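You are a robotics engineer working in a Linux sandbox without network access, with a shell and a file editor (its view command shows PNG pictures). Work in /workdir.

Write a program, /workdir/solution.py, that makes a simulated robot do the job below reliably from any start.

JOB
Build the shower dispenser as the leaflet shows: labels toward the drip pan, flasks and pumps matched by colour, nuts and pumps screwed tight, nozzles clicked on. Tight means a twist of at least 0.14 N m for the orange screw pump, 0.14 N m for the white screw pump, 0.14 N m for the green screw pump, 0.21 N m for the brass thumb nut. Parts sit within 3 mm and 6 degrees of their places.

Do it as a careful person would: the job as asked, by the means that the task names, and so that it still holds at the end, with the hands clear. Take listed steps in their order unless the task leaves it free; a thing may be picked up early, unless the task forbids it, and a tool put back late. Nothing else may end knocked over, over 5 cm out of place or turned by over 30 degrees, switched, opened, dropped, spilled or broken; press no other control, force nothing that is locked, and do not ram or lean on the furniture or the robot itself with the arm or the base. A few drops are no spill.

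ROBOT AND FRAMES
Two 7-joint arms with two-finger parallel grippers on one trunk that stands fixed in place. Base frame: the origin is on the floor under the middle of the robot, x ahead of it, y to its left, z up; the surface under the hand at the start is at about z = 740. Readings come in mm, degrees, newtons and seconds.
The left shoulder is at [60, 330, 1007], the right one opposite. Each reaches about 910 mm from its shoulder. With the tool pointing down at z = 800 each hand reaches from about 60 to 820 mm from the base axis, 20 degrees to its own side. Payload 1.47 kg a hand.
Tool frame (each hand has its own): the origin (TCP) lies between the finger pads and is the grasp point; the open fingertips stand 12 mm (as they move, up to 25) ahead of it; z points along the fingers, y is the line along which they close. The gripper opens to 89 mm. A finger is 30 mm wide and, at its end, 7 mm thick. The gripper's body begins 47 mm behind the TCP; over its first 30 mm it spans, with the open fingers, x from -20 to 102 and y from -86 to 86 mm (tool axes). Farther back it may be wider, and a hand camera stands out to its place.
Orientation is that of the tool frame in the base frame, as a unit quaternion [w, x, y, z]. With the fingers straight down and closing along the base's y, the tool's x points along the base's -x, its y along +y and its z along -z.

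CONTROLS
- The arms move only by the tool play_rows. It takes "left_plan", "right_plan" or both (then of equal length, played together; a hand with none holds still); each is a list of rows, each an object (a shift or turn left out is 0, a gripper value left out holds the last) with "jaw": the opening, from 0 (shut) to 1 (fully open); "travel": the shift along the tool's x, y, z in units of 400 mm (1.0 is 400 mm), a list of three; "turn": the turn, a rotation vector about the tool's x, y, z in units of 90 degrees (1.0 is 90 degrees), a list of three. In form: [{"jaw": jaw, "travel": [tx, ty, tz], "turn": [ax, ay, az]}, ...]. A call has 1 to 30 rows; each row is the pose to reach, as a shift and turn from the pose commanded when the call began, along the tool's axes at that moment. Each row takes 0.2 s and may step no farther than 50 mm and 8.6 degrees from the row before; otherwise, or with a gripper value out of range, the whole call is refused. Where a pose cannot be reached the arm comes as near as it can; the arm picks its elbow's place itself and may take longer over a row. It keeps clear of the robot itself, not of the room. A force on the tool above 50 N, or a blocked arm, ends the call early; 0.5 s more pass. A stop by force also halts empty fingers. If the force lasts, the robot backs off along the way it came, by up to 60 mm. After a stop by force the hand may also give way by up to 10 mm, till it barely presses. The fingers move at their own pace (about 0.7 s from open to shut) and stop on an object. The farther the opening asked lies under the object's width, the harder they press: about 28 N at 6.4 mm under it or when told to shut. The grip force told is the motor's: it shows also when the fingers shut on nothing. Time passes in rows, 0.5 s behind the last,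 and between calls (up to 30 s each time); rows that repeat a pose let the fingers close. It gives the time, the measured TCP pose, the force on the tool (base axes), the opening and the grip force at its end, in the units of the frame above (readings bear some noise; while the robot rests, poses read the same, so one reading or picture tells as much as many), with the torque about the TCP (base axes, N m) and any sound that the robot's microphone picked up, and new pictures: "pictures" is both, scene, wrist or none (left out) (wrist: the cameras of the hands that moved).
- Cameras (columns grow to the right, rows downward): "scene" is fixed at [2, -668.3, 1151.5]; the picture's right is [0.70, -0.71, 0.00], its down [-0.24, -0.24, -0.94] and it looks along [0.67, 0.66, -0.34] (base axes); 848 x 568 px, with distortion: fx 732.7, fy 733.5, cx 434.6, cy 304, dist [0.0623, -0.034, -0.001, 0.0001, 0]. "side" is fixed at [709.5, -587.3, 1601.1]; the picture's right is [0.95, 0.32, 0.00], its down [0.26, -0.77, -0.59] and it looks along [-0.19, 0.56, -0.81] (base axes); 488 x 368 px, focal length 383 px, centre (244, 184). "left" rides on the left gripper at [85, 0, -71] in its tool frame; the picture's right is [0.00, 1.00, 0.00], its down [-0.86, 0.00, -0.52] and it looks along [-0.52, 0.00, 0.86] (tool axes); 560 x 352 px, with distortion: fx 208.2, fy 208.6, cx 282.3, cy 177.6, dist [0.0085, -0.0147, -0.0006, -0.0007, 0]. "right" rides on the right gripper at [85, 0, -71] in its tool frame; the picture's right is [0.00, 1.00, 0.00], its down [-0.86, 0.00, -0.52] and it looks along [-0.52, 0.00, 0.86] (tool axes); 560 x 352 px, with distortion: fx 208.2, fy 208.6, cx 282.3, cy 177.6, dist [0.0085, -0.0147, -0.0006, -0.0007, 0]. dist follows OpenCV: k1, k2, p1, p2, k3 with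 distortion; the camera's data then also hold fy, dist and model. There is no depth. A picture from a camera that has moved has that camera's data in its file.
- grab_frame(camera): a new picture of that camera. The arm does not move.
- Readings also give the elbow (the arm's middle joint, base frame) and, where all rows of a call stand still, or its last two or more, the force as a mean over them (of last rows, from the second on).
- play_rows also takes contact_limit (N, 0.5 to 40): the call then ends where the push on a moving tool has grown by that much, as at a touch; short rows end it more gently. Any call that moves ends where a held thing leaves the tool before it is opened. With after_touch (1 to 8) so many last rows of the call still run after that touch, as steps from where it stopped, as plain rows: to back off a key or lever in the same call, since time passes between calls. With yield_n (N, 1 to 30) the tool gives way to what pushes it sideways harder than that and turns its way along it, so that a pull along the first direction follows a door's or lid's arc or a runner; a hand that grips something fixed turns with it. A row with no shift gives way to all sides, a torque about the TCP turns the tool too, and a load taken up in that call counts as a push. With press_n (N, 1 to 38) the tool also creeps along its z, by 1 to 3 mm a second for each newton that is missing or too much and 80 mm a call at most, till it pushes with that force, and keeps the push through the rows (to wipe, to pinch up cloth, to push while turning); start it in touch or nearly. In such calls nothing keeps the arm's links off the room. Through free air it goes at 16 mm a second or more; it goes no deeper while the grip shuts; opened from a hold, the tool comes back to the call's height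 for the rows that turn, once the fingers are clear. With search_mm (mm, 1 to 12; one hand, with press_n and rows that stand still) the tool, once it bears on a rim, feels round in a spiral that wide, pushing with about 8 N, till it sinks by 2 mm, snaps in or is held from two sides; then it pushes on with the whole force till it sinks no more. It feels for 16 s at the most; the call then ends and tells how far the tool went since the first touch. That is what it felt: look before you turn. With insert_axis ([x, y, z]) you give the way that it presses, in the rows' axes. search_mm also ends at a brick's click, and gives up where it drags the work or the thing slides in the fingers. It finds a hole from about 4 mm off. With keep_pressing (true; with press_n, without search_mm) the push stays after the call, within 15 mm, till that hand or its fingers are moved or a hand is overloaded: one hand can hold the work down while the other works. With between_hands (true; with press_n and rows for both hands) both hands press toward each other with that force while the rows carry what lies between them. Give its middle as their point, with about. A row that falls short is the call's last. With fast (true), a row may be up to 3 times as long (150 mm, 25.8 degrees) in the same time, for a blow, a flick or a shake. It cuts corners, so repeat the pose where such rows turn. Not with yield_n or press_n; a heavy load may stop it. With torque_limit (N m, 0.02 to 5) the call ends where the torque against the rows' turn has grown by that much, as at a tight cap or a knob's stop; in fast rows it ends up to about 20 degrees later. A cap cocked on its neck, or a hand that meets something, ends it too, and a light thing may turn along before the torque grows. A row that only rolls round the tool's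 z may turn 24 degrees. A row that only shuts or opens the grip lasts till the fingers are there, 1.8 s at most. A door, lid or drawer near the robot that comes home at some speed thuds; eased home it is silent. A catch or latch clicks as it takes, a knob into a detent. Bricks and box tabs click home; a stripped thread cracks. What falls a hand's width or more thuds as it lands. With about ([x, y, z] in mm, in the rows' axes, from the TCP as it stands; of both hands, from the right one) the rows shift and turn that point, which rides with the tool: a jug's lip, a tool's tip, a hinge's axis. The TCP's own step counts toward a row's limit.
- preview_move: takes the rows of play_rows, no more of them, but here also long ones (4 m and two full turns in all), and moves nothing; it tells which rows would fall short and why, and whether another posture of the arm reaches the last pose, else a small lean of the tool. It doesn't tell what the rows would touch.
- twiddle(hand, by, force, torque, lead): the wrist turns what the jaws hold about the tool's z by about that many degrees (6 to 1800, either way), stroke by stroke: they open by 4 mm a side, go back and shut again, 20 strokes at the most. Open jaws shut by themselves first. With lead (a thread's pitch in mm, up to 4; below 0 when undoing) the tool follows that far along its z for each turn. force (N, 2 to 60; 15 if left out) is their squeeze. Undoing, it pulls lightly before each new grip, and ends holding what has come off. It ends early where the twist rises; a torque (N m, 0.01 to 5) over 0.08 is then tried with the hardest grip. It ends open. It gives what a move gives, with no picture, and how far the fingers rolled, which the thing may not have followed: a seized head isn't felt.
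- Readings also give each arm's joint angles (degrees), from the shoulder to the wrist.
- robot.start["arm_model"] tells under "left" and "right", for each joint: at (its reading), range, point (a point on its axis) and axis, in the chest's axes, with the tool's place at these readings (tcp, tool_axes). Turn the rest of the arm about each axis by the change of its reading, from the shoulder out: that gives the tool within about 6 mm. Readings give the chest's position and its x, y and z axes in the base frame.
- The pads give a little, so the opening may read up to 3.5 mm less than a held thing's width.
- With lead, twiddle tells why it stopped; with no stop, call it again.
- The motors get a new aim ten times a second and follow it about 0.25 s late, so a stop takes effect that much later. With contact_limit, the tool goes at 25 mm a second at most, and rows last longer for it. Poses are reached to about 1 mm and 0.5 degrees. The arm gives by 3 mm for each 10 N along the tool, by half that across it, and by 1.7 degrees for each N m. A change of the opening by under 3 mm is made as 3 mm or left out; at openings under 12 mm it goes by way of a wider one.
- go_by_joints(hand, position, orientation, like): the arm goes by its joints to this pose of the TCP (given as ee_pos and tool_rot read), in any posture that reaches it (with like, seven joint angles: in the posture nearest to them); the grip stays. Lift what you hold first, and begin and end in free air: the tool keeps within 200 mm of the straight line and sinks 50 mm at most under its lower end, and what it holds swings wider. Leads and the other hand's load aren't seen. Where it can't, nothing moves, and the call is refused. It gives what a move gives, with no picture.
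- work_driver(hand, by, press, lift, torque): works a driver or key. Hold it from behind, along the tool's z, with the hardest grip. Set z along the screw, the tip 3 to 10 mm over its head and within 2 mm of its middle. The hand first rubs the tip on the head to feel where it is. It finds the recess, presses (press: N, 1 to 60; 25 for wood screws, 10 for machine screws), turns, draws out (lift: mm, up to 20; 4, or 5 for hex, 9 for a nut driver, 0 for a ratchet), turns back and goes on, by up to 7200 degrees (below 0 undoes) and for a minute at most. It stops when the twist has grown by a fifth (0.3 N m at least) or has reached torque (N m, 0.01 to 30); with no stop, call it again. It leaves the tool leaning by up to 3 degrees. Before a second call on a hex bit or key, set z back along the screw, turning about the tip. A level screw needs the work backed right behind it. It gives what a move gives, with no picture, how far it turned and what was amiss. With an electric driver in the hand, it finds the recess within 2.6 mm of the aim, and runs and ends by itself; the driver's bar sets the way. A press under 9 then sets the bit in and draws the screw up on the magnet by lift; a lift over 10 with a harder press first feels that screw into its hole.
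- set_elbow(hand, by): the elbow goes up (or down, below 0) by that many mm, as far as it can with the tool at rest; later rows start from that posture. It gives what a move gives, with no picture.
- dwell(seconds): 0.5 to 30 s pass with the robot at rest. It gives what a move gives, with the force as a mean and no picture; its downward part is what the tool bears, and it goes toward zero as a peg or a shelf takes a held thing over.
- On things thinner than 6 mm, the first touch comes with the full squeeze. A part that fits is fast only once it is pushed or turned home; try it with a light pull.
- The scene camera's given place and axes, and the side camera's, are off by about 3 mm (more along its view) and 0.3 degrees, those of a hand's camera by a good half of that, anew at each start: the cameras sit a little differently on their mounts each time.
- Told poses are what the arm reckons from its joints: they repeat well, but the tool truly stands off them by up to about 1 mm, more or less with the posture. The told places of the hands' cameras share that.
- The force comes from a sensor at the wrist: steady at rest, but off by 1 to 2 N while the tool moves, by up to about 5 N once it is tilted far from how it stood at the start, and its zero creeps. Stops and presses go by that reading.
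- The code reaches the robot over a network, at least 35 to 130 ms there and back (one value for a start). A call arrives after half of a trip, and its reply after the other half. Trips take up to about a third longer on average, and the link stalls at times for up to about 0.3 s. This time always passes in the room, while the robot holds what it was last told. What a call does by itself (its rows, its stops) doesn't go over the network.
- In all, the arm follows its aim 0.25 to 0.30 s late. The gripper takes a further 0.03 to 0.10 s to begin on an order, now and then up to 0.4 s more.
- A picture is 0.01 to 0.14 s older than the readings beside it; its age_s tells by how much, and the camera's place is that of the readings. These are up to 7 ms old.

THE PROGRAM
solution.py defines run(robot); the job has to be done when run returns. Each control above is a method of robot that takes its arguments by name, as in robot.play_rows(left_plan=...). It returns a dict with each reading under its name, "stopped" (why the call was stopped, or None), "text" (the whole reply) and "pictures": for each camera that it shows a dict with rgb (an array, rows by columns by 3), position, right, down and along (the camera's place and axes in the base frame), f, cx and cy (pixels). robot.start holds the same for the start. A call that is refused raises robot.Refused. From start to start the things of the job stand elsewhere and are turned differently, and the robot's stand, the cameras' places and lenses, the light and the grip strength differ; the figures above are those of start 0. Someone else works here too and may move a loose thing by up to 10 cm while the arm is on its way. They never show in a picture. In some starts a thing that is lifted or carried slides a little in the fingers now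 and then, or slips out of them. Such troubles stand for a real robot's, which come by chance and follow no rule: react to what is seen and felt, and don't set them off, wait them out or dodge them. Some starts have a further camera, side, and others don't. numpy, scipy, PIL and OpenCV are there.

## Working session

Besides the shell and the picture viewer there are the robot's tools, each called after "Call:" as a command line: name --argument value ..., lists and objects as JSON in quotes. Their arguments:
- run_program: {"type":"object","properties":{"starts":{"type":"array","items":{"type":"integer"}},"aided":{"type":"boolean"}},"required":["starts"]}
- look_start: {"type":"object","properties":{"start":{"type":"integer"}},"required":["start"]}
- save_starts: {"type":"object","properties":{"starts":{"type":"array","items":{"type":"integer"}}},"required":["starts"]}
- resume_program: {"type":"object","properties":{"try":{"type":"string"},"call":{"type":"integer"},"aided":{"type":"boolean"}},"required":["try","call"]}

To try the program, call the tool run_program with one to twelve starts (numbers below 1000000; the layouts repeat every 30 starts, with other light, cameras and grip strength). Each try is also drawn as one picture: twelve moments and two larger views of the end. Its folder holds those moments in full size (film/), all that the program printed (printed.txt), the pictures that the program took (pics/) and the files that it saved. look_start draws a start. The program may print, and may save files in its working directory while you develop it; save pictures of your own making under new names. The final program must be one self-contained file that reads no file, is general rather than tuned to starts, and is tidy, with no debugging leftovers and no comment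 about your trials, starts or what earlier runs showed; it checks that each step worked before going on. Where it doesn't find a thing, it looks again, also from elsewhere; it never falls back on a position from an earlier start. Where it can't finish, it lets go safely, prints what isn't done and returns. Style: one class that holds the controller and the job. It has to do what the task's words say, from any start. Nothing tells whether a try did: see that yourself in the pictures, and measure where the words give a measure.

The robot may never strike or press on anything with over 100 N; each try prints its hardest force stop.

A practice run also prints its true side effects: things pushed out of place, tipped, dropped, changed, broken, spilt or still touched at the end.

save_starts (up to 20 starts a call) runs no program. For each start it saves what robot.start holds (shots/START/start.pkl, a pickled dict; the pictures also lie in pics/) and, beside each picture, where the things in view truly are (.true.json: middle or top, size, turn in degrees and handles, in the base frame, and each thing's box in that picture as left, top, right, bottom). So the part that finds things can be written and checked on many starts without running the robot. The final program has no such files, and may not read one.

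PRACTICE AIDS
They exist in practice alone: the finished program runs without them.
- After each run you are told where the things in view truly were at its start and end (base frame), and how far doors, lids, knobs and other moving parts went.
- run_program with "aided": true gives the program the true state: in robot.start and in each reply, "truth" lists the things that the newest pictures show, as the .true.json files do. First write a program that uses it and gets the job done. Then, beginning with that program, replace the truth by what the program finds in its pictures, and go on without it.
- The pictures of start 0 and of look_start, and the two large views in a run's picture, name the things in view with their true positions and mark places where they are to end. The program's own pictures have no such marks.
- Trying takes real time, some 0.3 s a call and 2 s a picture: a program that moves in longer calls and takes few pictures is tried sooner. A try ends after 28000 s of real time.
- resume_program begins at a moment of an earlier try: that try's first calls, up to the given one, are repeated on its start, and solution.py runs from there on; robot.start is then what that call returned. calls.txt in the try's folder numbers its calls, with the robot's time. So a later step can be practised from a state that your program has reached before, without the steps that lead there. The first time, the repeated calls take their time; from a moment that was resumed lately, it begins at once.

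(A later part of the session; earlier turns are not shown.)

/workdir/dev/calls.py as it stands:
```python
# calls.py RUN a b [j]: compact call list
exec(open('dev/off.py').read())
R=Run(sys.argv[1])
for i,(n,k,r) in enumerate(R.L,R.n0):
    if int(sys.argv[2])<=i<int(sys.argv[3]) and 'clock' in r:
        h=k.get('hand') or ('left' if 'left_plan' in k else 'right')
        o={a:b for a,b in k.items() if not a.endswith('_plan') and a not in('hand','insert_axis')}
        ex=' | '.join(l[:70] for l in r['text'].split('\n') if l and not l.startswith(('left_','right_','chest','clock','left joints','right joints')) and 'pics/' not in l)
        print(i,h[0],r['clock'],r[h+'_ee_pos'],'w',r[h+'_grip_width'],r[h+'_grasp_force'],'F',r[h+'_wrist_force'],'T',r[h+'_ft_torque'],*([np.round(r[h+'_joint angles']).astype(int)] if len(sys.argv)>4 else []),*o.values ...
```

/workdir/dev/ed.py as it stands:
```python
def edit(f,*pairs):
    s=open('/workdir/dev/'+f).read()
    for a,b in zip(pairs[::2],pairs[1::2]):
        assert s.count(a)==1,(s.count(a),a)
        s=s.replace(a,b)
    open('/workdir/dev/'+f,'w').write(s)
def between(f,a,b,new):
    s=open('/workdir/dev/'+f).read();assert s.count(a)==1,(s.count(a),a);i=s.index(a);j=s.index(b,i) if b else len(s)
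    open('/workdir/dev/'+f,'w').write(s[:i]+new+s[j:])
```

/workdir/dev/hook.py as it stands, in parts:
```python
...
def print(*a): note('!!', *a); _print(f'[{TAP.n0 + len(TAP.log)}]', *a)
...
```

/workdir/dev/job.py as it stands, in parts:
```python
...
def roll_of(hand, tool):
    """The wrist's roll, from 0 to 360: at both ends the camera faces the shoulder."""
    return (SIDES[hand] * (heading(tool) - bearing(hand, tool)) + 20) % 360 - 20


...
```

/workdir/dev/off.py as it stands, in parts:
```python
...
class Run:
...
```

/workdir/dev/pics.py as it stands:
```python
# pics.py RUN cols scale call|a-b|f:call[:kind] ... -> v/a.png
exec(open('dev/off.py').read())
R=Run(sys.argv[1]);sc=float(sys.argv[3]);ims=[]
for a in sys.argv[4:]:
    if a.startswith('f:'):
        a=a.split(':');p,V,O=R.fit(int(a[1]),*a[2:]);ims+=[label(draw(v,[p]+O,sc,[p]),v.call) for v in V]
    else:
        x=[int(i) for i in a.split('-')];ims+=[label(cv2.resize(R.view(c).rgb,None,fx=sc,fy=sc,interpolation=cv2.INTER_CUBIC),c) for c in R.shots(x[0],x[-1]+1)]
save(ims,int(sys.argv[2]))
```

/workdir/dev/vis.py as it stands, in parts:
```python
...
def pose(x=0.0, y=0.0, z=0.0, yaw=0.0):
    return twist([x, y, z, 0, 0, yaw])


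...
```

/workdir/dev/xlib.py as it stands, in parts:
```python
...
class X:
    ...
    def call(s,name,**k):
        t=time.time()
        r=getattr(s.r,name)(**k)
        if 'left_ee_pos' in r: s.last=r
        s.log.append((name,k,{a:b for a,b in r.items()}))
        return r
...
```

```bash
cd /workdir
cat > dev/n.sh <<'EOF'
#!/bin/bash
# n.sh RUN a b : notes between calls
awk -v a=$2 -v b=$3 '{n=substr($1,2)+0; if(n>=a&&n<b) print}' /workdir/runs/$1/notes.txt | grep -v 'see base' | cut -c1-${4:-150}
EOF
chmod +x dev/n.sh; dev/n.sh 018_start32 325 612
```

```text
[325]  see nut 3 (-0.9 0.1 1.7|-0.0 -0.1 0.0) q0.85 s0.97
[325] == step 9 nut brass t=776.4 cpu=68
[327] plan ('right', 0, 315) 4.6
[333]  see nut 1 (0.2 -0.2 0.0|0.0 0.0 0.0) q0.80 s0.97
[335]  see nut 1 (0.6 0.6 0.0|0.0 0.0 0.0) q0.55 s1.00
[337]  grip 27.5 (-0.2 0.2 0.1|-0.3 -0.0 0.0)
[343]  slide (-0.1 0.0 0.3|0.0 -1.1 -0.0) px0.4 q0.74/0.61 w27.5
[347]  lower [ 0.4  0.4 15.  -0.2 -0.1  0.1] [0.5, 0.6, -0.2]
[350]  lower [-0.3  0.6  8.6  0.6  0.3 -0.2] [0.5, 0.6, 0.1]
[354] plan ('right', 0, 270) 3.1
[356]  see nut 1 (0.7 -0.0 0.0|0.0 0.0 0.0) q0.63 s0.90
[358]  see nut 1 (-0.2 -0.0 0.0|0.0 0.0 0.0) q0.50 s0.92
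[360]  grip 27.5 (-0.2 -0.8 0.1|0.1 -0.2 -0.0)
[361]  screw 720.0 0 [-0.5 -0.6  4.4] None None
[363]  screw 720.0 0 [-0.8  0.1  2. ] None None
[365]  screw 720.0 0 [-1.2  0.6 -1.2] None None
[367]  screw 9.0 1 [-0.8  0.   1. ]  None
[369]  screw 57.0 2 [-0.7 -0.6  0.7]  None
[377]  see nut 3 (-0.6 0.0 1.1|0.1 0.0 -0.0) q0.69 s0.95
[377] == step 10 pump orange t=1038.0 cpu=72
[379] preview right hand would fall short: row 4, 5, 6, 7 (row 4: joint 7 at its end (1 is at the shoulder); short by 42.0 mm and 144.0 degrees; anoth
[380] preview right hand would fall short: row 4, 5, 6, 7 (row 4: joint 7 at its end (1 is at the shoulder); short by 41.0 mm and 143.0 degrees; anoth
[381] preview right hand would fall short: row 4, 5, 6, 7 (row 4: joint 7 at its end (1 is at the shoulder); short by 44.0 mm and 143.0 degrees; anoth
[382] plan ('right', -8, 300) 6.0
[384]  see pump 1 (-0.0 0.5 0.0|0.0 0.0 0.0) q0.63 s0.98
[386]  see pump 1 (-0.2 -0.0 0.0|0.0 0.0 0.0) q0.72 s1.00
[388]  grip 31.7 (0.0 -0.7 0.1|-0.0 -0.1 0.2)
[394]  slide (-0.5 0.0 0.5|0.0 -0.8 -0.0) px0.3 q0.37/0.39 w31.7
[398]  lower [ 0.4 -1.  12.4 -0.3 -0.2 -0.2] [0.8, 0.2, 1.1]
[402]  lower [-0.   0.7  6.4  0.3 -0.   0.4] [0.3, 0.5, 1.2]
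[407] plan ('left', 0, 345) 4.4
[409]  see pump 1 (0.3 -0.1 0.0|0.0 0.0 -0.0) q0.83 s0.95
[411]  see pump 1 (-0.4 0.0 0.0|0.0 0.0 -0.0) q0.74 s0.96
[413]  grip 31.9 (1.2 0.3 0.6|-0.0 0.1 0.0)
[414]  screw 672.0 1 [ 0.1 -0.2  0.6]  None
[416]  screw 10.0 2 [-0.   0.   0.8]  None
[425]  see pump 3 (-1.1 0.6 1.1|-0.2 -0.1 0.0) q0.81 s0.97
[425] == step 11 pump white t=1180.9 cpu=76
[427] plan ('right', 0, 180) 5.6
[434]  see pump 1 (-0.7 -0.2 0.0|0.0 0.0 0.0) q0.87 s0.77
[436]  see pump 1 (-0.1 -0.3 0.0|0.0 0.0 0.0) q0.80 s0.46
[438]  grip 31.7 (-1.1 0.6 -0.6|0.0 0.0 -0.1)
[445]  slide (0.5 0.0 -0.8|-0.0 -1.2 -0.0) px0.6 q0.43/0.52 w31.7
[449]  lower [-0.  -0.7 12.9 -0.3  0.1  0.4] [0.5, 0.9, 0.6]
[453]  lower [-0.5 -0.3  6.5  0.2  0.  -0.2] [0.1, 0.8, 0.7]
[457] plan ('right', 0, 165) 3.6
[460]  see pump 1 (-0.4 -0.4 0.0|0.0 0.0 -0.0) q0.51 s0.97
[462]  see pump 1 (0.0 0.1 0.0|0.0 0.0 -0.0) q0.45 s0.96
[464]  grip 31.9 (-0.1 0.2 -0.0|0.2 0.1 -0.2)
[465]  screw 680.0 1 [-0.8  0.   0.4]  None
[467]  screw 1.0 2 [-0.3  0.7  0.8]  None
[476]  see pump 3 (0.3 0.7 1.1|-0.1 0.3 0.0) q0.31 s0.83
[485]  see pump 3 (0.5 0.1 0.3|-1.0 -0.2 -0.0) q0.42 s0.92
[485] == step 12 pump green t=1338.7 cpu=82
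[486] preview right hand would fall short: row 8, 9 (row 8: joint 7 at its end (1 is at the shoulder); short by 87.0 mm and 1.0 degrees; another postu
[487] preview right hand would fall short: row 4, 5, 6, 7, 8, 9 (row 4: joint 7 at its end (1 is at the shoulder); short by 7.0 mm and 28.0 degrees; a
[488] preview right hand would fall short: row 4, 5, 6, 7, 8, 9 (row 4: joint 7 at its end (1 is at the shoulder); short by 3.0 mm and 12.0 degrees; a
[489] preview right hand would fall short: row 4, 5, 6, 7, 8, 9 (row 4: joint 7 at its end (1 is at the shoulder); short by 12.0 mm and 43.0 degrees; 
[490] preview right hand would fall short: row 7, 8, 9 (row 7: joint 7 at its end (1 is at the shoulder); short by 20.0 mm and 0.0 degrees; another po
[491] preview right hand would fall short: row 7, 8, 9 (row 7: joint 7 at its end (1 is at the shoulder); short by 11.0 mm and 48.0 degrees; another p
[492] preview right hand would fall short: row 8, 9 (row 8: joint 7 at its end (1 is at the shoulder); short by 87.0 mm and 1.0 degrees; another postu
[493] preview right hand would fall short: row 8, 9 (row 8: joint 7 at its end (1 is at the shoulder); short by 87.0 mm and 1.0 degrees; another postu
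[494] preview right hand would fall short: row 4, 5, 6, 7, 8, 9 (row 4: joint 7 at its end (1 is at the shoulder); short by 11.0 mm and 48.0 degrees; 
[495] preview right hand would fall short: row 8, 9 (row 8: joint 7 at its end (1 is at the shoulder); short by 87.0 mm and 1.0 degrees; another postu
[496] preview right hand would fall short: row 4, 5, 6, 7, 8, 9 (row 4: joint 7 at its end (1 is at the shoulder); short by 10.0 mm and 40.0 degrees; 
[497] preview right hand would fall short: row 8, 9 (row 8: joint 7 at its end (1 is at the shoulder); short by 87.0 mm and 1.0 degrees; another postu
[498] preview right hand would fall short: row 4, 5, 6, 7, 8, 9 (row 4: joint 7 at its end (1 is at the shoulder); short by 5.0 mm and 25.0 degrees; a
[499] preview right hand would fall short: row 8, 9 (row 8: joint 7 at its end (1 is at the shoulder); short by 87.0 mm and 1.0 degrees; another postu
[500] preview right hand would fall short: row 4, 5, 6, 7, 8, 9 (row 4: joint 7 at its end (1 is at the shoulder); short by 7.0 mm and 33.0 degrees; a
[501] preview right hand would fall short: row 8, 9 (row 8: joint 7 at its end (1 is at the shoulder); short by 87.0 mm and 1.0 degrees; another postu
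[502] preview right hand would fall short: row 7, 8, 9 (row 7: joint 7 at its end (1 is at the shoulder); short by 21.0 mm and 47.0 degrees; another p
[503] preview right hand would fall short: row 8, 9 (row 8: joint 7 at its end (1 is at the shoulder); short by 87.0 mm and 1.0 degrees; another postu
[504] preview right hand would fall short: row 7, 8, 9 (row 7: joint 7 at its end (1 is at the shoulder); short by 22.0 mm and 48.0 degrees; another p
[505] preview right hand would fall short: row 7, 8, 9 (row 7: joint 7 at its end (1 is at the shoulder); short by 14.0 mm and 30.0 degrees; another p
[506] preview right hand would fall short: row 7, 8, 9 (row 7: joint 7 at its end (1 is at the shoulder); short by 4.0 mm and 12.0 degrees; another po
[507] preview right hand would fall short: row 4, 5, 6, 7, 8, 9 (row 4: joint 7 at its end (1 is at the shoulder); short by 7.0 mm and 28.0 degrees; a
[508] preview right hand would fall short: row 4, 5, 6, 7, 8, 9 (row 4: joint 7 at its end (1 is at the shoulder); short by 3.0 mm and 12.0 degrees; a
[509] preview right hand would fall short: row 4, 5, 6, 7, 8, 9 (row 4: joint 7 at its end (1 is at the shoulder); short by 12.0 mm and 43.0 degrees; 
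[510] preview right hand would fall short: row 7, 8, 9 (row 7: joint 7 at its end (1 is at the shoulder); short by 144.0 mm and 1.0 degrees; another p
[511] preview right hand would fall short: row 7, 8, 9 (row 7: joint 7 at its end (1 is at the shoulder); short by 11.0 mm and 12.0 degrees; another p
[512] preview right hand would fall short: row 7, 8, 9 (row 7: joint 7 at its end (1 is at the shoulder); short by 4.0 mm and 12.0 degrees; another po
[513] preview right hand would fall short: row 7, 8, 9 (row 7: joint 7 at its end (1 is at the shoulder); short by 9.0 mm and 12.0 degrees; another po
[514] preview right hand would fall short: row 7, 8, 9 (row 7: joint 7 at its end (1 is at the shoulder); short by 8.0 mm and 11.0 degrees; another po
[515] preview right hand would fall short: row 4, 5, 6, 7, 8, 9 (row 4: joint 7 at its end (1 is at the shoulder); short by 11.0 mm and 48.0 degrees; 
[516] preview right hand would fall short: row 7, 8, 9 (row 7: joint 7 at its end (1 is at the shoulder); short by 8.0 mm and 11.0 degrees; another po
[517] preview right hand would fall short: row 4, 5, 6, 7, 8, 9 (row 4: joint 7 at its end (1 is at the shoulder); short by 10.0 mm and 40.0 degrees; 
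[518] preview right hand would fall short: row 4, 5, 6, 7, 8 (row 4: joint 7 at its end (1 is at the shoulder); short by 5.0 mm and 25.0 degrees; anot
[519] preview right hand would fall short: row 7, 8, 9 (row 7: joint 7 at its end (1 is at the shoulder); short by 7.0 mm and 11.0 degrees; another po
[520] preview right hand would fall short: row 7, 8, 9 (row 7: joint 7 at its end (1 is at the shoulder); short by 5.0 mm and 11.0 degrees; another po
[521] preview right hand would fall short: row 4, 5, 6, 7, 8, 9 (row 4: joint 7 at its end (1 is at the shoulder); short by 7.0 mm and 33.0 degrees; a
[522] preview right hand would fall short: row 7, 8, 9 (row 7: joint 7 at its end (1 is at the shoulder); short by 5.0 mm and 11.0 degrees; another po
[523] preview right hand would fall short: row 7, 8, 9 (row 7: joint 7 at its end (1 is at the shoulder); short by 7.0 mm and 12.0 degrees; another po
[524] preview right hand would fall short: row 8, 9, 10 (row 8: joint 7 at its end (1 is at the shoulder); short by 10.0 mm and 12.0 degrees; another 
[525] preview right hand would fall short: row 7, 8, 9 (row 7: joint 7 at its end (1 is at the shoulder); short by 10.0 mm and 33.0 degrees; another p
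[526] preview right hand would fall short: row 7, 8, 9 (row 7: joint 7 at its end (1 is at the shoulder); short by 4.0 mm and 12.0 degrees; another po
[527] preview right hand would fall short: row 4, 5, 6, 7, 8, 9 (row 4: joint 7 at its end (1 is at the shoulder); short by 7.0 mm and 28.0 degrees; a
[528] preview right hand would fall short: row 4, 5, 6, 7, 8, 9 (row 4: joint 7 at its end (1 is at the shoulder); short by 3.0 mm and 12.0 degrees; a
[529] preview right hand would fall short: row 4, 5, 6, 7, 8, 9 (row 4: joint 7 at its end (1 is at the shoulder); short by 12.0 mm and 43.0 degrees; 
[530] preview right hand would fall short: row 7, 8, 9 (row 7: joint 7 at its end (1 is at the shoulder); short by 144.0 mm and 1.0 degrees; another p
[531] preview right hand would fall short: row 7, 8, 9 (row 7: joint 7 at its end (1 is at the shoulder); short by 11.0 mm and 12.0 degrees; another p
[532] preview right hand would fall short: row 7, 8, 9 (row 7: joint 7 at its end (1 is at the shoulder); short by 4.0 mm and 12.0 degrees; another po
[533] preview right hand would fall short: row 7, 8, 9 (row 7: joint 7 at its end (1 is at the shoulder); short by 9.0 mm and 12.0 degrees; another po
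[534] preview right hand would fall short: row 7, 8, 9 (row 7: joint 7 at its end (1 is at the shoulder); short by 8.0 mm and 11.0 degrees; another po
[535] preview right hand would fall short: row 4, 5, 6, 7, 8, 9 (row 4: joint 7 at its end (1 is at the shoulder); short by 11.0 mm and 48.0 degrees; 
[536] preview right hand would fall short: row 7, 8, 9 (row 7: joint 7 at its end (1 is at the shoulder); short by 8.0 mm and 11.0 degrees; another po
[537] preview right hand would fall short: row 4, 5, 6, 7, 8, 9 (row 4: joint 7 at its end (1 is at the shoulder); short by 10.0 mm and 40.0 degrees; 
[538] preview right hand would fall short: row 4, 5, 6, 7, 8 (row 4: joint 7 at its end (1 is at the shoulder); short by 5.0 mm and 25.0 degrees; anot
[539] preview right hand would fall short: row 7, 8, 9 (row 7: joint 7 at its end (1 is at the shoulder); short by 7.0 mm and 11.0 degrees; another po
[540] preview right hand would fall short: row 7, 8, 9 (row 7: joint 7 at its end (1 is at the shoulder); short by 5.0 mm and 11.0 degrees; another po
[541] preview right hand would fall short: row 4, 5, 6, 7, 8, 9 (row 4: joint 7 at its end (1 is at the shoulder); short by 7.0 mm and 33.0 degrees; a
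[542] preview right hand would fall short: row 7, 8, 9 (row 7: joint 7 at its end (1 is at the shoulder); short by 5.0 mm and 11.0 degrees; another po
[543] preview right hand would fall short: row 7, 8, 9 (row 7: joint 7 at its end (1 is at the shoulder); short by 7.0 mm and 12.0 degrees; another po
[544] preview right hand would fall short: row 8, 9, 10 (row 8: joint 7 at its end (1 is at the shoulder); short by 10.0 mm and 12.0 degrees; another 
[545] preview right hand would fall short: row 7, 8, 9 (row 7: joint 7 at its end (1 is at the shoulder); short by 10.0 mm and 33.0 degrees; another p
[546] preview right hand would fall short: row 7, 8 (row 7: joint 7 at its end (1 is at the shoulder); short by 16.0 mm and 44.0 degrees; another post
[547] preview right hand would fall short: row 4, 5, 6, 7 (row 4: joint 7 at its end (1 is at the shoulder); short by 7.0 mm and 28.0 degrees; another
[548] preview right hand would fall short: row 4, 5, 6, 7 (row 4: joint 7 at its end (1 is at the shoulder); short by 3.0 mm and 12.0 degrees; another
[549] preview right hand would fall short: row 4, 5, 6, 7, 8 (row 4: joint 7 at its end (1 is at the shoulder); short by 12.0 mm and 43.0 degrees; ano
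[550] plan ('right', 0, 345) 4.9
[550] aside (420.0 0.0 740.0|0.0 0.0 15.0)
[553]  see pump 1 (-0.1 0.2 0.0|0.0 0.0 0.0) q0.72 s0.94
[555]  see pump 1 (-0.3 0.3 0.0|0.0 0.0 0.0) q0.58 s0.93
[557]  grip 31.9 (0.6 0.0 -0.5|0.1 -0.2 -0.1)
[563]  slide (-0.1 0.0 -0.0|-0.0 0.9 0.0) px0.3 q0.36/0.46 w31.9
[569] plan ('right', 0, 330) 3.6
[572]  see pump 1 (1.0 1.1 0.0|0.0 0.0 0.0) q0.03 s0.10
[572] !! Trying again: the green pump is not where it was.
[582] found the green pump (421.0 0.9 821.3|0.0 0.0 0.0) 0.2
[611] found the green pump (427.8 -1.6 821.3|0.0 0.0 0.0) 0.15
[611] Traceback (most recent call last):
[611] !! part)
```

```bash
cd /workdir && dev/n.sh 018_start33 565 612; echo; dev/n.sh 018_start35 85 170
```

```text
[567]  slide (-0.2 0.1 0.6|0.0 -0.9 -0.0) px0.4 q0.59/0.74 w22.7
[571]  lower [ 1.3  0.5 10.7  0.1 -0.3 -0.2] [-0.7, 0.3, 2.4]
[574]  lower [ 0.   0.2  8.1 -0.4 -0.2 -0.2] [-1.1, 0.3, 7.4]
[575] heard thud [601.6  41.4 926.5]
[576] short (601.8 41.5 971.5|179.0 16.5 0.5) (601.7 40.7 966.0|178.9 16.5 -0.2) [20.6, 42.8, 25.1, 58.8, -17.1, 81.9, 31.6] 
[580]  press -4.4 -7.4 False
[588]  see nozzle 3 (-0.4 -2.5 0.6|0.2 0.0 0.4) q0.13 s0.13
[598]  see nozzle 3 (-1.9 -1.9 0.1|0.1 -0.2 -0.0) q0.08 s0.09
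[607] Traceback (most recent call last):
[607] !! 

[88]  see grid 3 (-0.0 0.2 1.2|-0.1 0.3 0.1) q0.97 s0.99
[88] == step 2 flask orange t=187.8 cpu=45
[90] plan ('left', 25, 90) 6.2
[90] aside (420.0 60.0 740.0|0.0 0.0 0.0)
[92]  see yoke 1 (-0.5 0.6 0.0|0.0 0.0 -0.0) q0.98 s0.87
[94]  see yoke 1 (0.0 -0.1 0.0|0.0 0.0 -0.0) q0.97 s0.82
[96]  grip 38.1 (-0.0 -0.0 0.2|0.2 -0.1 0.1)
[102]  slide (0.1 -0.0 0.1|-0.0 -0.1 0.0) px0.2 q0.85/0.89 w38.1
[107] plan ('left', -15, 90) 5.2
[110]  see flask 1 (0.1 -0.4 0.0|0.0 0.0 0.7) q0.70 s1.00
[112]  see flask 1 (0.2 -0.3 0.0|0.0 0.0 -0.3) q0.72 s0.98
[114]  grip 44.0 (0.0 -0.1 0.1|0.2 0.1 0.0)
[120]  slide (-0.1 -0.0 0.6|-0.0 0.6 0.0) px0.9 q0.71/0.79 w44.0
[123]  lower [ 0.5 -0.  13.   0.   0.   0.2] [0.2, 0.5, 1.2]
[126]  lower [-0.1 -0.4 12.9  0.   0.   0.2] [0.0, 0.6, 1.4]
[129]  lower [ 0.9  0.3 12.9 -0.1 -0.1 -0.3] [0.8, 0.6, 1.3]
[132]  lower [-0.3 -0.5 12.7  0.  -0.1 -0.1] [0.7, 0.1, 1.3]
[135]  lower [ 0.3  0.9 12.9  0.3  0.1  0.4] [0.4, 0.4, 1.0]
[138]  lower [-0.1 -0.1 12.9 -0.1  0.1 -0.2] [0.4, 1.0, 1.2]
[141]  lower [-0.2 -0.  12.9  0.   0.1  0.1] [0.2, 0.8, 1.3]
[144]  lower [-0.2 -0.7 13.  -0.2  0.2 -0.1] [-0.3, -0.2, 1.2]
[147]  lower [ 1.   0.6 12.8  0.2 -0.4 -0.1] [1.5, 0.9, 1.4]
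[150]  lower [-1.4  0.5 12.6  0.   0.4 -0.2] [0.1, 1.0, 1.4]
[153]  lower [ 1.1 -0.9 12.9 -0.1 -0.2  0.3] [1.2, -0.5, 1.4]
[154] !! Trying again: the orange flask does not go in.
[159]  slide (0.3 -0.0 -0.7|-0.0 3.9 0.0) px4.4 q0.69/0.00 w44.0
[163] Traceback (most recent call last):
[163] !! ayer
```

```bash
cd /workdir && sed -i "s/grep -v 'see base'/grep -v 'see base\\\\|preview'/" dev/n.sh && dev/n.sh 018_start34 335 365 120; dev/n.sh 018_start34 575 904 120 | grep -v "lower\|plan"; cat > dev/q.py <<'EOF'
exec(open('dev/off.py').read()+open('dev/job.py').read())
for n in('018_start32','018_start34'):
  R=Run(n);D=[]
  for i,(nm,k,r) in enumerate(R.L):
    if 'clock' in r:
        h=k.get('hand') or ('left' if 'left_plan' in k else 'right')
        t=pose(*r[h+'_ee_pos']);t[:3,:3]=Rotation.from_quat(np.roll(r[h+'_tool_rot'],-1)).as_matrix();J=r[h+'_joint angles']
        D.append((i,h=='left',roll_of(h,t),J[6]+180-roll_of(h,t),J[2],J[4],J[6]))
  D=np.array(D);print(np.percentile(D[:,3],[0,1,10,50,90,99,100]),D[:,6].min(),D[:,6].max());print(D[abs(D[:,3])>32][::4].round()[:12])
EOF
python3 dev/q.py
```

```text
[336]  lower [ 0.   0.3  8.9 -0.1 -0.  -0.2] [0.6, 0.3, 0.4]
[339] plan ('right', 0, 285) 3.0
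[341]  see nut 1 (0.2 -0.1 0.0|0.0 -0.0 0.0) q0.66 s0.92
[343]  see nut 1 (-0.0 -0.1 0.0|0.0 -0.0 0.0) q0.68 s0.94
[345]  grip 27.8 (-0.4 -0.5 0.2|-0.0 0.0 -0.0)
[346]  screw 720.0 0 [-0.9  0.1  5.2] None None
[348]  screw 720.0 0 [-0.8  0.1  4.4] None None
[350]  screw 720.0 0 [-0.3 -0.1  2.6] None None
[352]  screw 103.0 1 [-0.9  0.1  2.6]  None
[354]  screw 90.0 0 [-0.6 -0.3  2.5] None None
[356]  screw 1.0 1 [-0.7  0.2  2.7]  None
[358]  screw 90.0 0 [-0.6  0.5  2.8] None None
[360] !! Trying again: the nut does not get tight.
[580]  see nozzle 3 (0.4 1.4 1.5|-0.4 0.9 0.3) q0.72 s1.00
[580] == step 14 nozzle black t=1538.9 cpu=86
[583]  see nozzle 1 (-0.3 -0.2 0.0|0.0 0.0 0.1) q0.94 s1.00
[585]  see nozzle 1 (-0.2 -0.1 0.0|0.0 0.0 -0.1) q0.82 s1.00
[587]  grip 22.9 (-0.1 0.2 -0.2|0.1 0.0 -0.1)
[593]  slide (-0.4 0.0 0.2|-0.0 -0.2 -0.0) px0.2 q0.18/0.83 w22.9
[593] !! Trying again: the nozzle has shifted in the fingers.
[598]  slide (-0.5 0.0 0.6|-0.0 -0.7 0.0) px0.2 q0.89/0.00 w22.9
[615] found the nozzle (532.4 -291.8 740.0|0.0 0.0 21.5) 0.95
[625]  see nozzle 2 (-0.6 0.2 0.0|0.0 0.0 -0.3) q0.83 s1.00
[635]  see nozzle 1 (-0.4 -0.2 0.0|0.0 0.0 -0.2) q0.93 s1.00
[637]  see nozzle 1 (0.0 0.0 0.0|0.0 0.0 0.4) q0.82 s1.00
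[639]  grip 22.9 (-1.0 0.3 -0.1|-0.1 0.1 0.1)
[645]  slide (-0.2 0.0 -0.8|0.0 -1.0 0.0) px1.2 q0.17/0.91 w22.9
[645] !! Trying again: the nozzle has shifted in the fingers.
[650]  slide (-1.3 0.0 1.1|-0.0 -0.8 0.0) px0.5 q0.83/0.00 w22.9
[664] found the nozzle (581.3 -394.9 740.0|0.0 0.0 4.8) 0.95
[684]  see nozzle 4 (0.0 0.2 0.0|0.0 0.0 -0.1) q0.84 s1.00
[694]  see nozzle 1 (0.2 -0.2 0.0|0.0 0.0 0.7) q0.93 s0.00
[694] !! Trying again: the nozzle is not where it was.
[703] found the nozzle (532.4 -291.8 740.0|0.0 0.0 21.7) 0.94
[723]  see nozzle 4 (-0.1 -0.2 0.0|0.0 0.0 0.1) q0.83 s1.00
[733]  see nozzle 1 (-0.3 -0.3 0.0|0.0 0.0 0.0) q0.93 s1.00
[735]  see nozzle 1 (-0.4 0.0 0.0|0.0 0.0 -0.0) q0.76 s1.00
[737]  grip 22.9 (-0.5 0.3 -0.6|0.0 0.0 -0.1)
[743]  slide (0.4 0.0 -0.3|0.0 -0.9 -0.0) px0.3 q0.53/0.75 w22.9
[752] short (580.3 34.6 972.9|-178.3 -10.9 -12.7) (580.0 34.2 968.3|-178.7 -10.9 -12.2) [7.6, 32.6, 39.4, 81.0, -26.4, 6
[758] heard snap [584.3  38.1 933.1]
[758]  press 7.8 0.6 True
[766]  see nozzle 3 (-0.1 0.9 1.3|-0.2 1.2 -0.6) q0.86 s1.00
[766] == step 15 nozzle black t=1895.3 cpu=97
[770]  see nozzle 1 (-0.1 0.1 0.0|0.0 0.0 -0.5) q0.92 s1.00
[772]  see nozzle 1 (-0.3 -0.2 0.0|0.0 0.0 0.5) q0.84 s1.00
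[774]  grip 22.9 (0.2 0.1 0.0|0.1 0.0 0.1)
[778] heard thud [581.8 -77.  947.7]
[778] SLIP from (532.0 -292.2 740.1|0.0 0.0 21.8) at (581.5 -77.0 919.8|0.0 0.2 9.4) to (592.0 -32.4 920.3|0.2 -0.1 7.0)
[778] !! Trying again: the nozzle slipped out of the fingers.
[792] found the nozzle (667.0 -160.3 740.0|0.0 0.0 -45.4) 0.94
[802]  see nozzle 2 (-0.3 -0.3 0.0|0.0 0.0 0.3) q0.91 s1.00
[811]  see nozzle 1 (-0.5 0.1 0.0|0.0 0.0 -0.2) q0.91 s1.00
[813]  see nozzle 1 (-0.1 -0.4 0.0|0.0 0.0 0.2) q0.77 s1.00
[814]  grip 33.7 (7.9 -0.4 -27.1|0.3 -0.2 0.0)
[815] !! Trying again: the nozzle did not come between the fingers.
[824] found the nozzle (666.7 -160.2 740.0|0.0 0.0 -45.6) 0.93
[834]  see nozzle 2 (-0.2 -0.4 0.0|0.0 0.0 0.0) q0.90 s1.00
[843]  see nozzle 1 (-0.4 0.2 0.0|0.0 0.0 -0.3) q0.91 s1.00
[845]  see nozzle 1 (-0.2 -0.5 0.0|0.0 0.0 0.8) q0.71 s1.00
[847]  grip 22.9 (0.4 0.6 0.2|0.0 -0.2 0.2)
[853]  slide (0.4 -0.0 -0.2|-0.0 -0.3 0.0) px0.2 q0.76/0.72 w22.9
[861] short (590.5 -32.5 932.7|-178.5 -10.8 -12.9) (589.7 -33.1 928.1|-178.7 -10.8 -12.6) [24.7, 22.9, 6.6, 95.4, -6.9, 
[868] heard thud [588.4 -33.  928.1]
[869] short (588.5 -32.8 973.1|-178.5 -10.8 -13.1) (587.7 -33.4 967.2|-178.5 -10.8 -12.2) [24.6, 20.9, 6.9, 91.9, -6.1, 
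[873]  press -4.1 -7.2 False
[881]  see nozzle 3 (0.6 -0.0 1.3|-0.1 0.1 -0.2) q0.13 s0.07
[890]  see nozzle 3 (-0.1 -1.2 0.4|0.0 0.0 -0.0) q0.06 s0.13
[903] Traceback (most recent call last):
[903] !! 
[-12.88 -10.38  -3.17   5.02  12.54  19.11  29.73] -168.6 90.8
[]
[-15.42 -12.47  -2.88   3.78  10.46  17.59  37.47] -167.3 120.8
[[   0.    0.   28.   37.  -47.  -35. -114.]]
```

```bash
cd /workdir && python3 - <<'EOF'
exec(open('dev/off.py').read())
R=Run('018_start34')
for c in(349,351,353,355,357):
    n,k,r=R.L[c];print(k,r['clock'],r['right_ft_torque'],r['right_wrist_force'],r['right_grip_width'],'|'.join(l for l in r['text'].split('\n') if not l.startswith(('left','right_','chest','clock'))))
EOF
dev/n.sh 018_start34 360 385 120; dev/n.sh 018_start34 540 580 120;  dev/n.sh 018_start34 743 758 120; dev/n.sh 018_start34 853 874 120; python3 dev/calls.py 018_start34 774 779;  python3 dev/calls.py 018_start34 813 815; python3 dev/pics.py 018_start34 3 1 f:593 693 812 852; cp v/a.png v/b.png;  python3 dev/pics.py 018_start35 3 1 f:120 f:115 f:159; python3 -c "
import cv2,numpy as np;cv2.imwrite('v/a.png',np.vstack([cv2.imread('v/b.png'),cv2.imread('v/a.png')]))"
```

```text
{'hand': 'right', 'by': 720, 'lead': 1.4, 'torque': 0.34} 918.8 [0.05, 0.11, 0.0] [0.8, -0.3, -0.2] 41.4 fingers rolled: 720.0|strokes: 6
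{'hand': 'right', 'by': 720, 'lead': 1.4, 'torque': 0.34} 944.1 [0.03, 0.12, 0.0] [0.8, -0.1, -0.3] 41.4 fingers rolled: 103.0|strokes: 4|stopped: the twist at the wrist rose to the torque asked for
{'hand': 'right', 'by': 90, 'lead': 1.4, 'torque': 0.34} 953.0 [-0.02, 0.1, 0.0] [0.7, 0.2, -0.5] 41.4 fingers rolled: 90.0|strokes: 2
{'hand': 'right', 'by': 720, 'lead': 1.4, 'torque': 0.34} 965.7 [0.02, 0.1, -0.01] [0.7, -0.1, -0.4] 41.4 fingers rolled: 1.0|strokes: 2|stopped: the twist at the wrist rose to the torque asked for
{'hand': 'right', 'by': 90, 'lead': 1.4, 'torque': 0.34} 997.6 [0.0, 0.13, -0.01] [0.9, 0.1, -0.7] 41.4 fingers rolled: 90.0|strokes: 4
[360] !! Trying again: the nut does not get tight.
[382] plan ('left', 0, 15) 5.0
[384]  see nut 1 (-5.9 -0.5 0.0|0.0 -0.0 0.0) q0.42 s0.88
[544]  see pump 3 (-0.2 0.3 0.7|0.4 0.4 0.0) q0.74 s0.97
[544] == step 13 nozzle black t=1481.2 cpu=83
[546] plan ('right', 0, 0) 3.8
[548]  see nozzle 1 (0.1 -0.4 0.0|0.0 0.0 -0.3) q0.91 s1.00
[550]  see nozzle 1 (0.3 0.5 0.0|0.0 0.0 -0.3) q0.73 s1.00
[552]  grip 22.9 (0.0 0.0 -0.2|0.0 0.0 0.1)
[558]  slide (-0.0 -0.0 0.1|-0.0 0.5 -0.0) px0.2 q0.79/0.72 w22.9
[562]  lower [ 0.3  0.2 10.8  0.4 -0.1  0.2] [1.1, -0.4, -0.2]
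[566]  lower [ 0.6  0.8  5.2  0.2 -0.2 -0.3] [-0.5, -0.5, 11.6]
[568] short (575.8 103.1 968.6|-10.1 179.4 0.5) (575.2 102.3 959.2|10.8 -179.4 -0.0) [27.9, 48.3, 25.5, 50.5, -18.8, 84.
[572] heard snap [578.1 105.5 933.2]
[572]  press 5.4 0.7 True
[743]  slide (0.4 0.0 -0.3|0.0 -0.9 -0.0) px0.3 q0.53/0.75 w22.9
[747]  lower [ 0.8  0.6 10.5 -0.  -0.3 -0. ] [0.9, -0.7, 0.2]
[750]  lower [ 0.1  0.2  7.3  0.2 -0.  -0. ] [1.5, -0.2, 6.2]
[752] short (580.3 34.6 972.9|-178.3 -10.9 -12.7) (580.0 34.2 968.3|-178.7 -10.9 -12.2) [7.6, 32.6, 39.4, 81.0, -26.4, 6
[853]  slide (0.4 -0.0 -0.2|-0.0 -0.3 0.0) px0.2 q0.76/0.72 w22.9
[857]  lower [ 0.2  0.7 11.   0.2  0.  -0.2] [1.3, -0.7, 0.3]
[860]  lower [ 1.1  0.3  8.5 -0.  -0.3  0.2] [0.4, -0.4, 6.6]
[861] short (590.5 -32.5 932.7|-178.5 -10.8 -12.9) (589.7 -33.1 928.1|-178.7 -10.8 -12.6) [24.7, 22.9, 6.6, 95.4, -6.9, 
[864]  lower [ 0.4  0.2  9.2 -0.1  0.  -0.2] [1.5, 0.0, 0.5]
[867]  lower [ 1.1  0.2  8.5 -0.  -0.4  0.2] [1.5, -0.8, 6.9]
[868] heard thud [588.4 -33.  928.1]
[869] short (588.5 -32.8 973.1|-178.5 -10.8 -13.1) (587.7 -33.4 967.2|-178.5 -10.8 -12.2) [24.6, 20.9, 6.9, 91.9, -6.1, 
[873]  press -4.1 -7.2 False
774 r 1915.9 [532.2, -292.2, 768.0] w 22.9 28.3 F [1.4, -0.5, -0.1] T [0.08, 0.2, -0.02] wrist 
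775 r 1917.0 [531.4, -292.3, 780.1] w 22.9 0.4 F [1.5, -0.4, -0.5] T [0.06, 0.22, -0.02] 10 
776 r 1918.6 [531.3, -292.5, 947.7] w 22.9 27.5 F [1.1, -0.8, -0.8] T [0.13, 0.17, -0.01] 
777 r 1920.6 [581.8, -77.0, 947.7] w 0.0 22.6 F [1.3, -0.6, 0.0] T [0.09, 0.2, -0.01] heard: thud | stopped in row 6 (right hand): the held thing left the tool; the comma
813 r 1986.9 [663.6, -157.1, 799.4] w 33.7 0.1 F [1.6, -1.0, 0.5] T [0.16, 0.26, -0.02] 6 stopped in row 1 (right hand): the force on the tool changed by as muc
814 r 1987.8 [663.6, -156.9, 799.4] w 33.7 0.2 F [1.7, -0.5, -0.4] T [0.07, 0.23, -0.04] 
```

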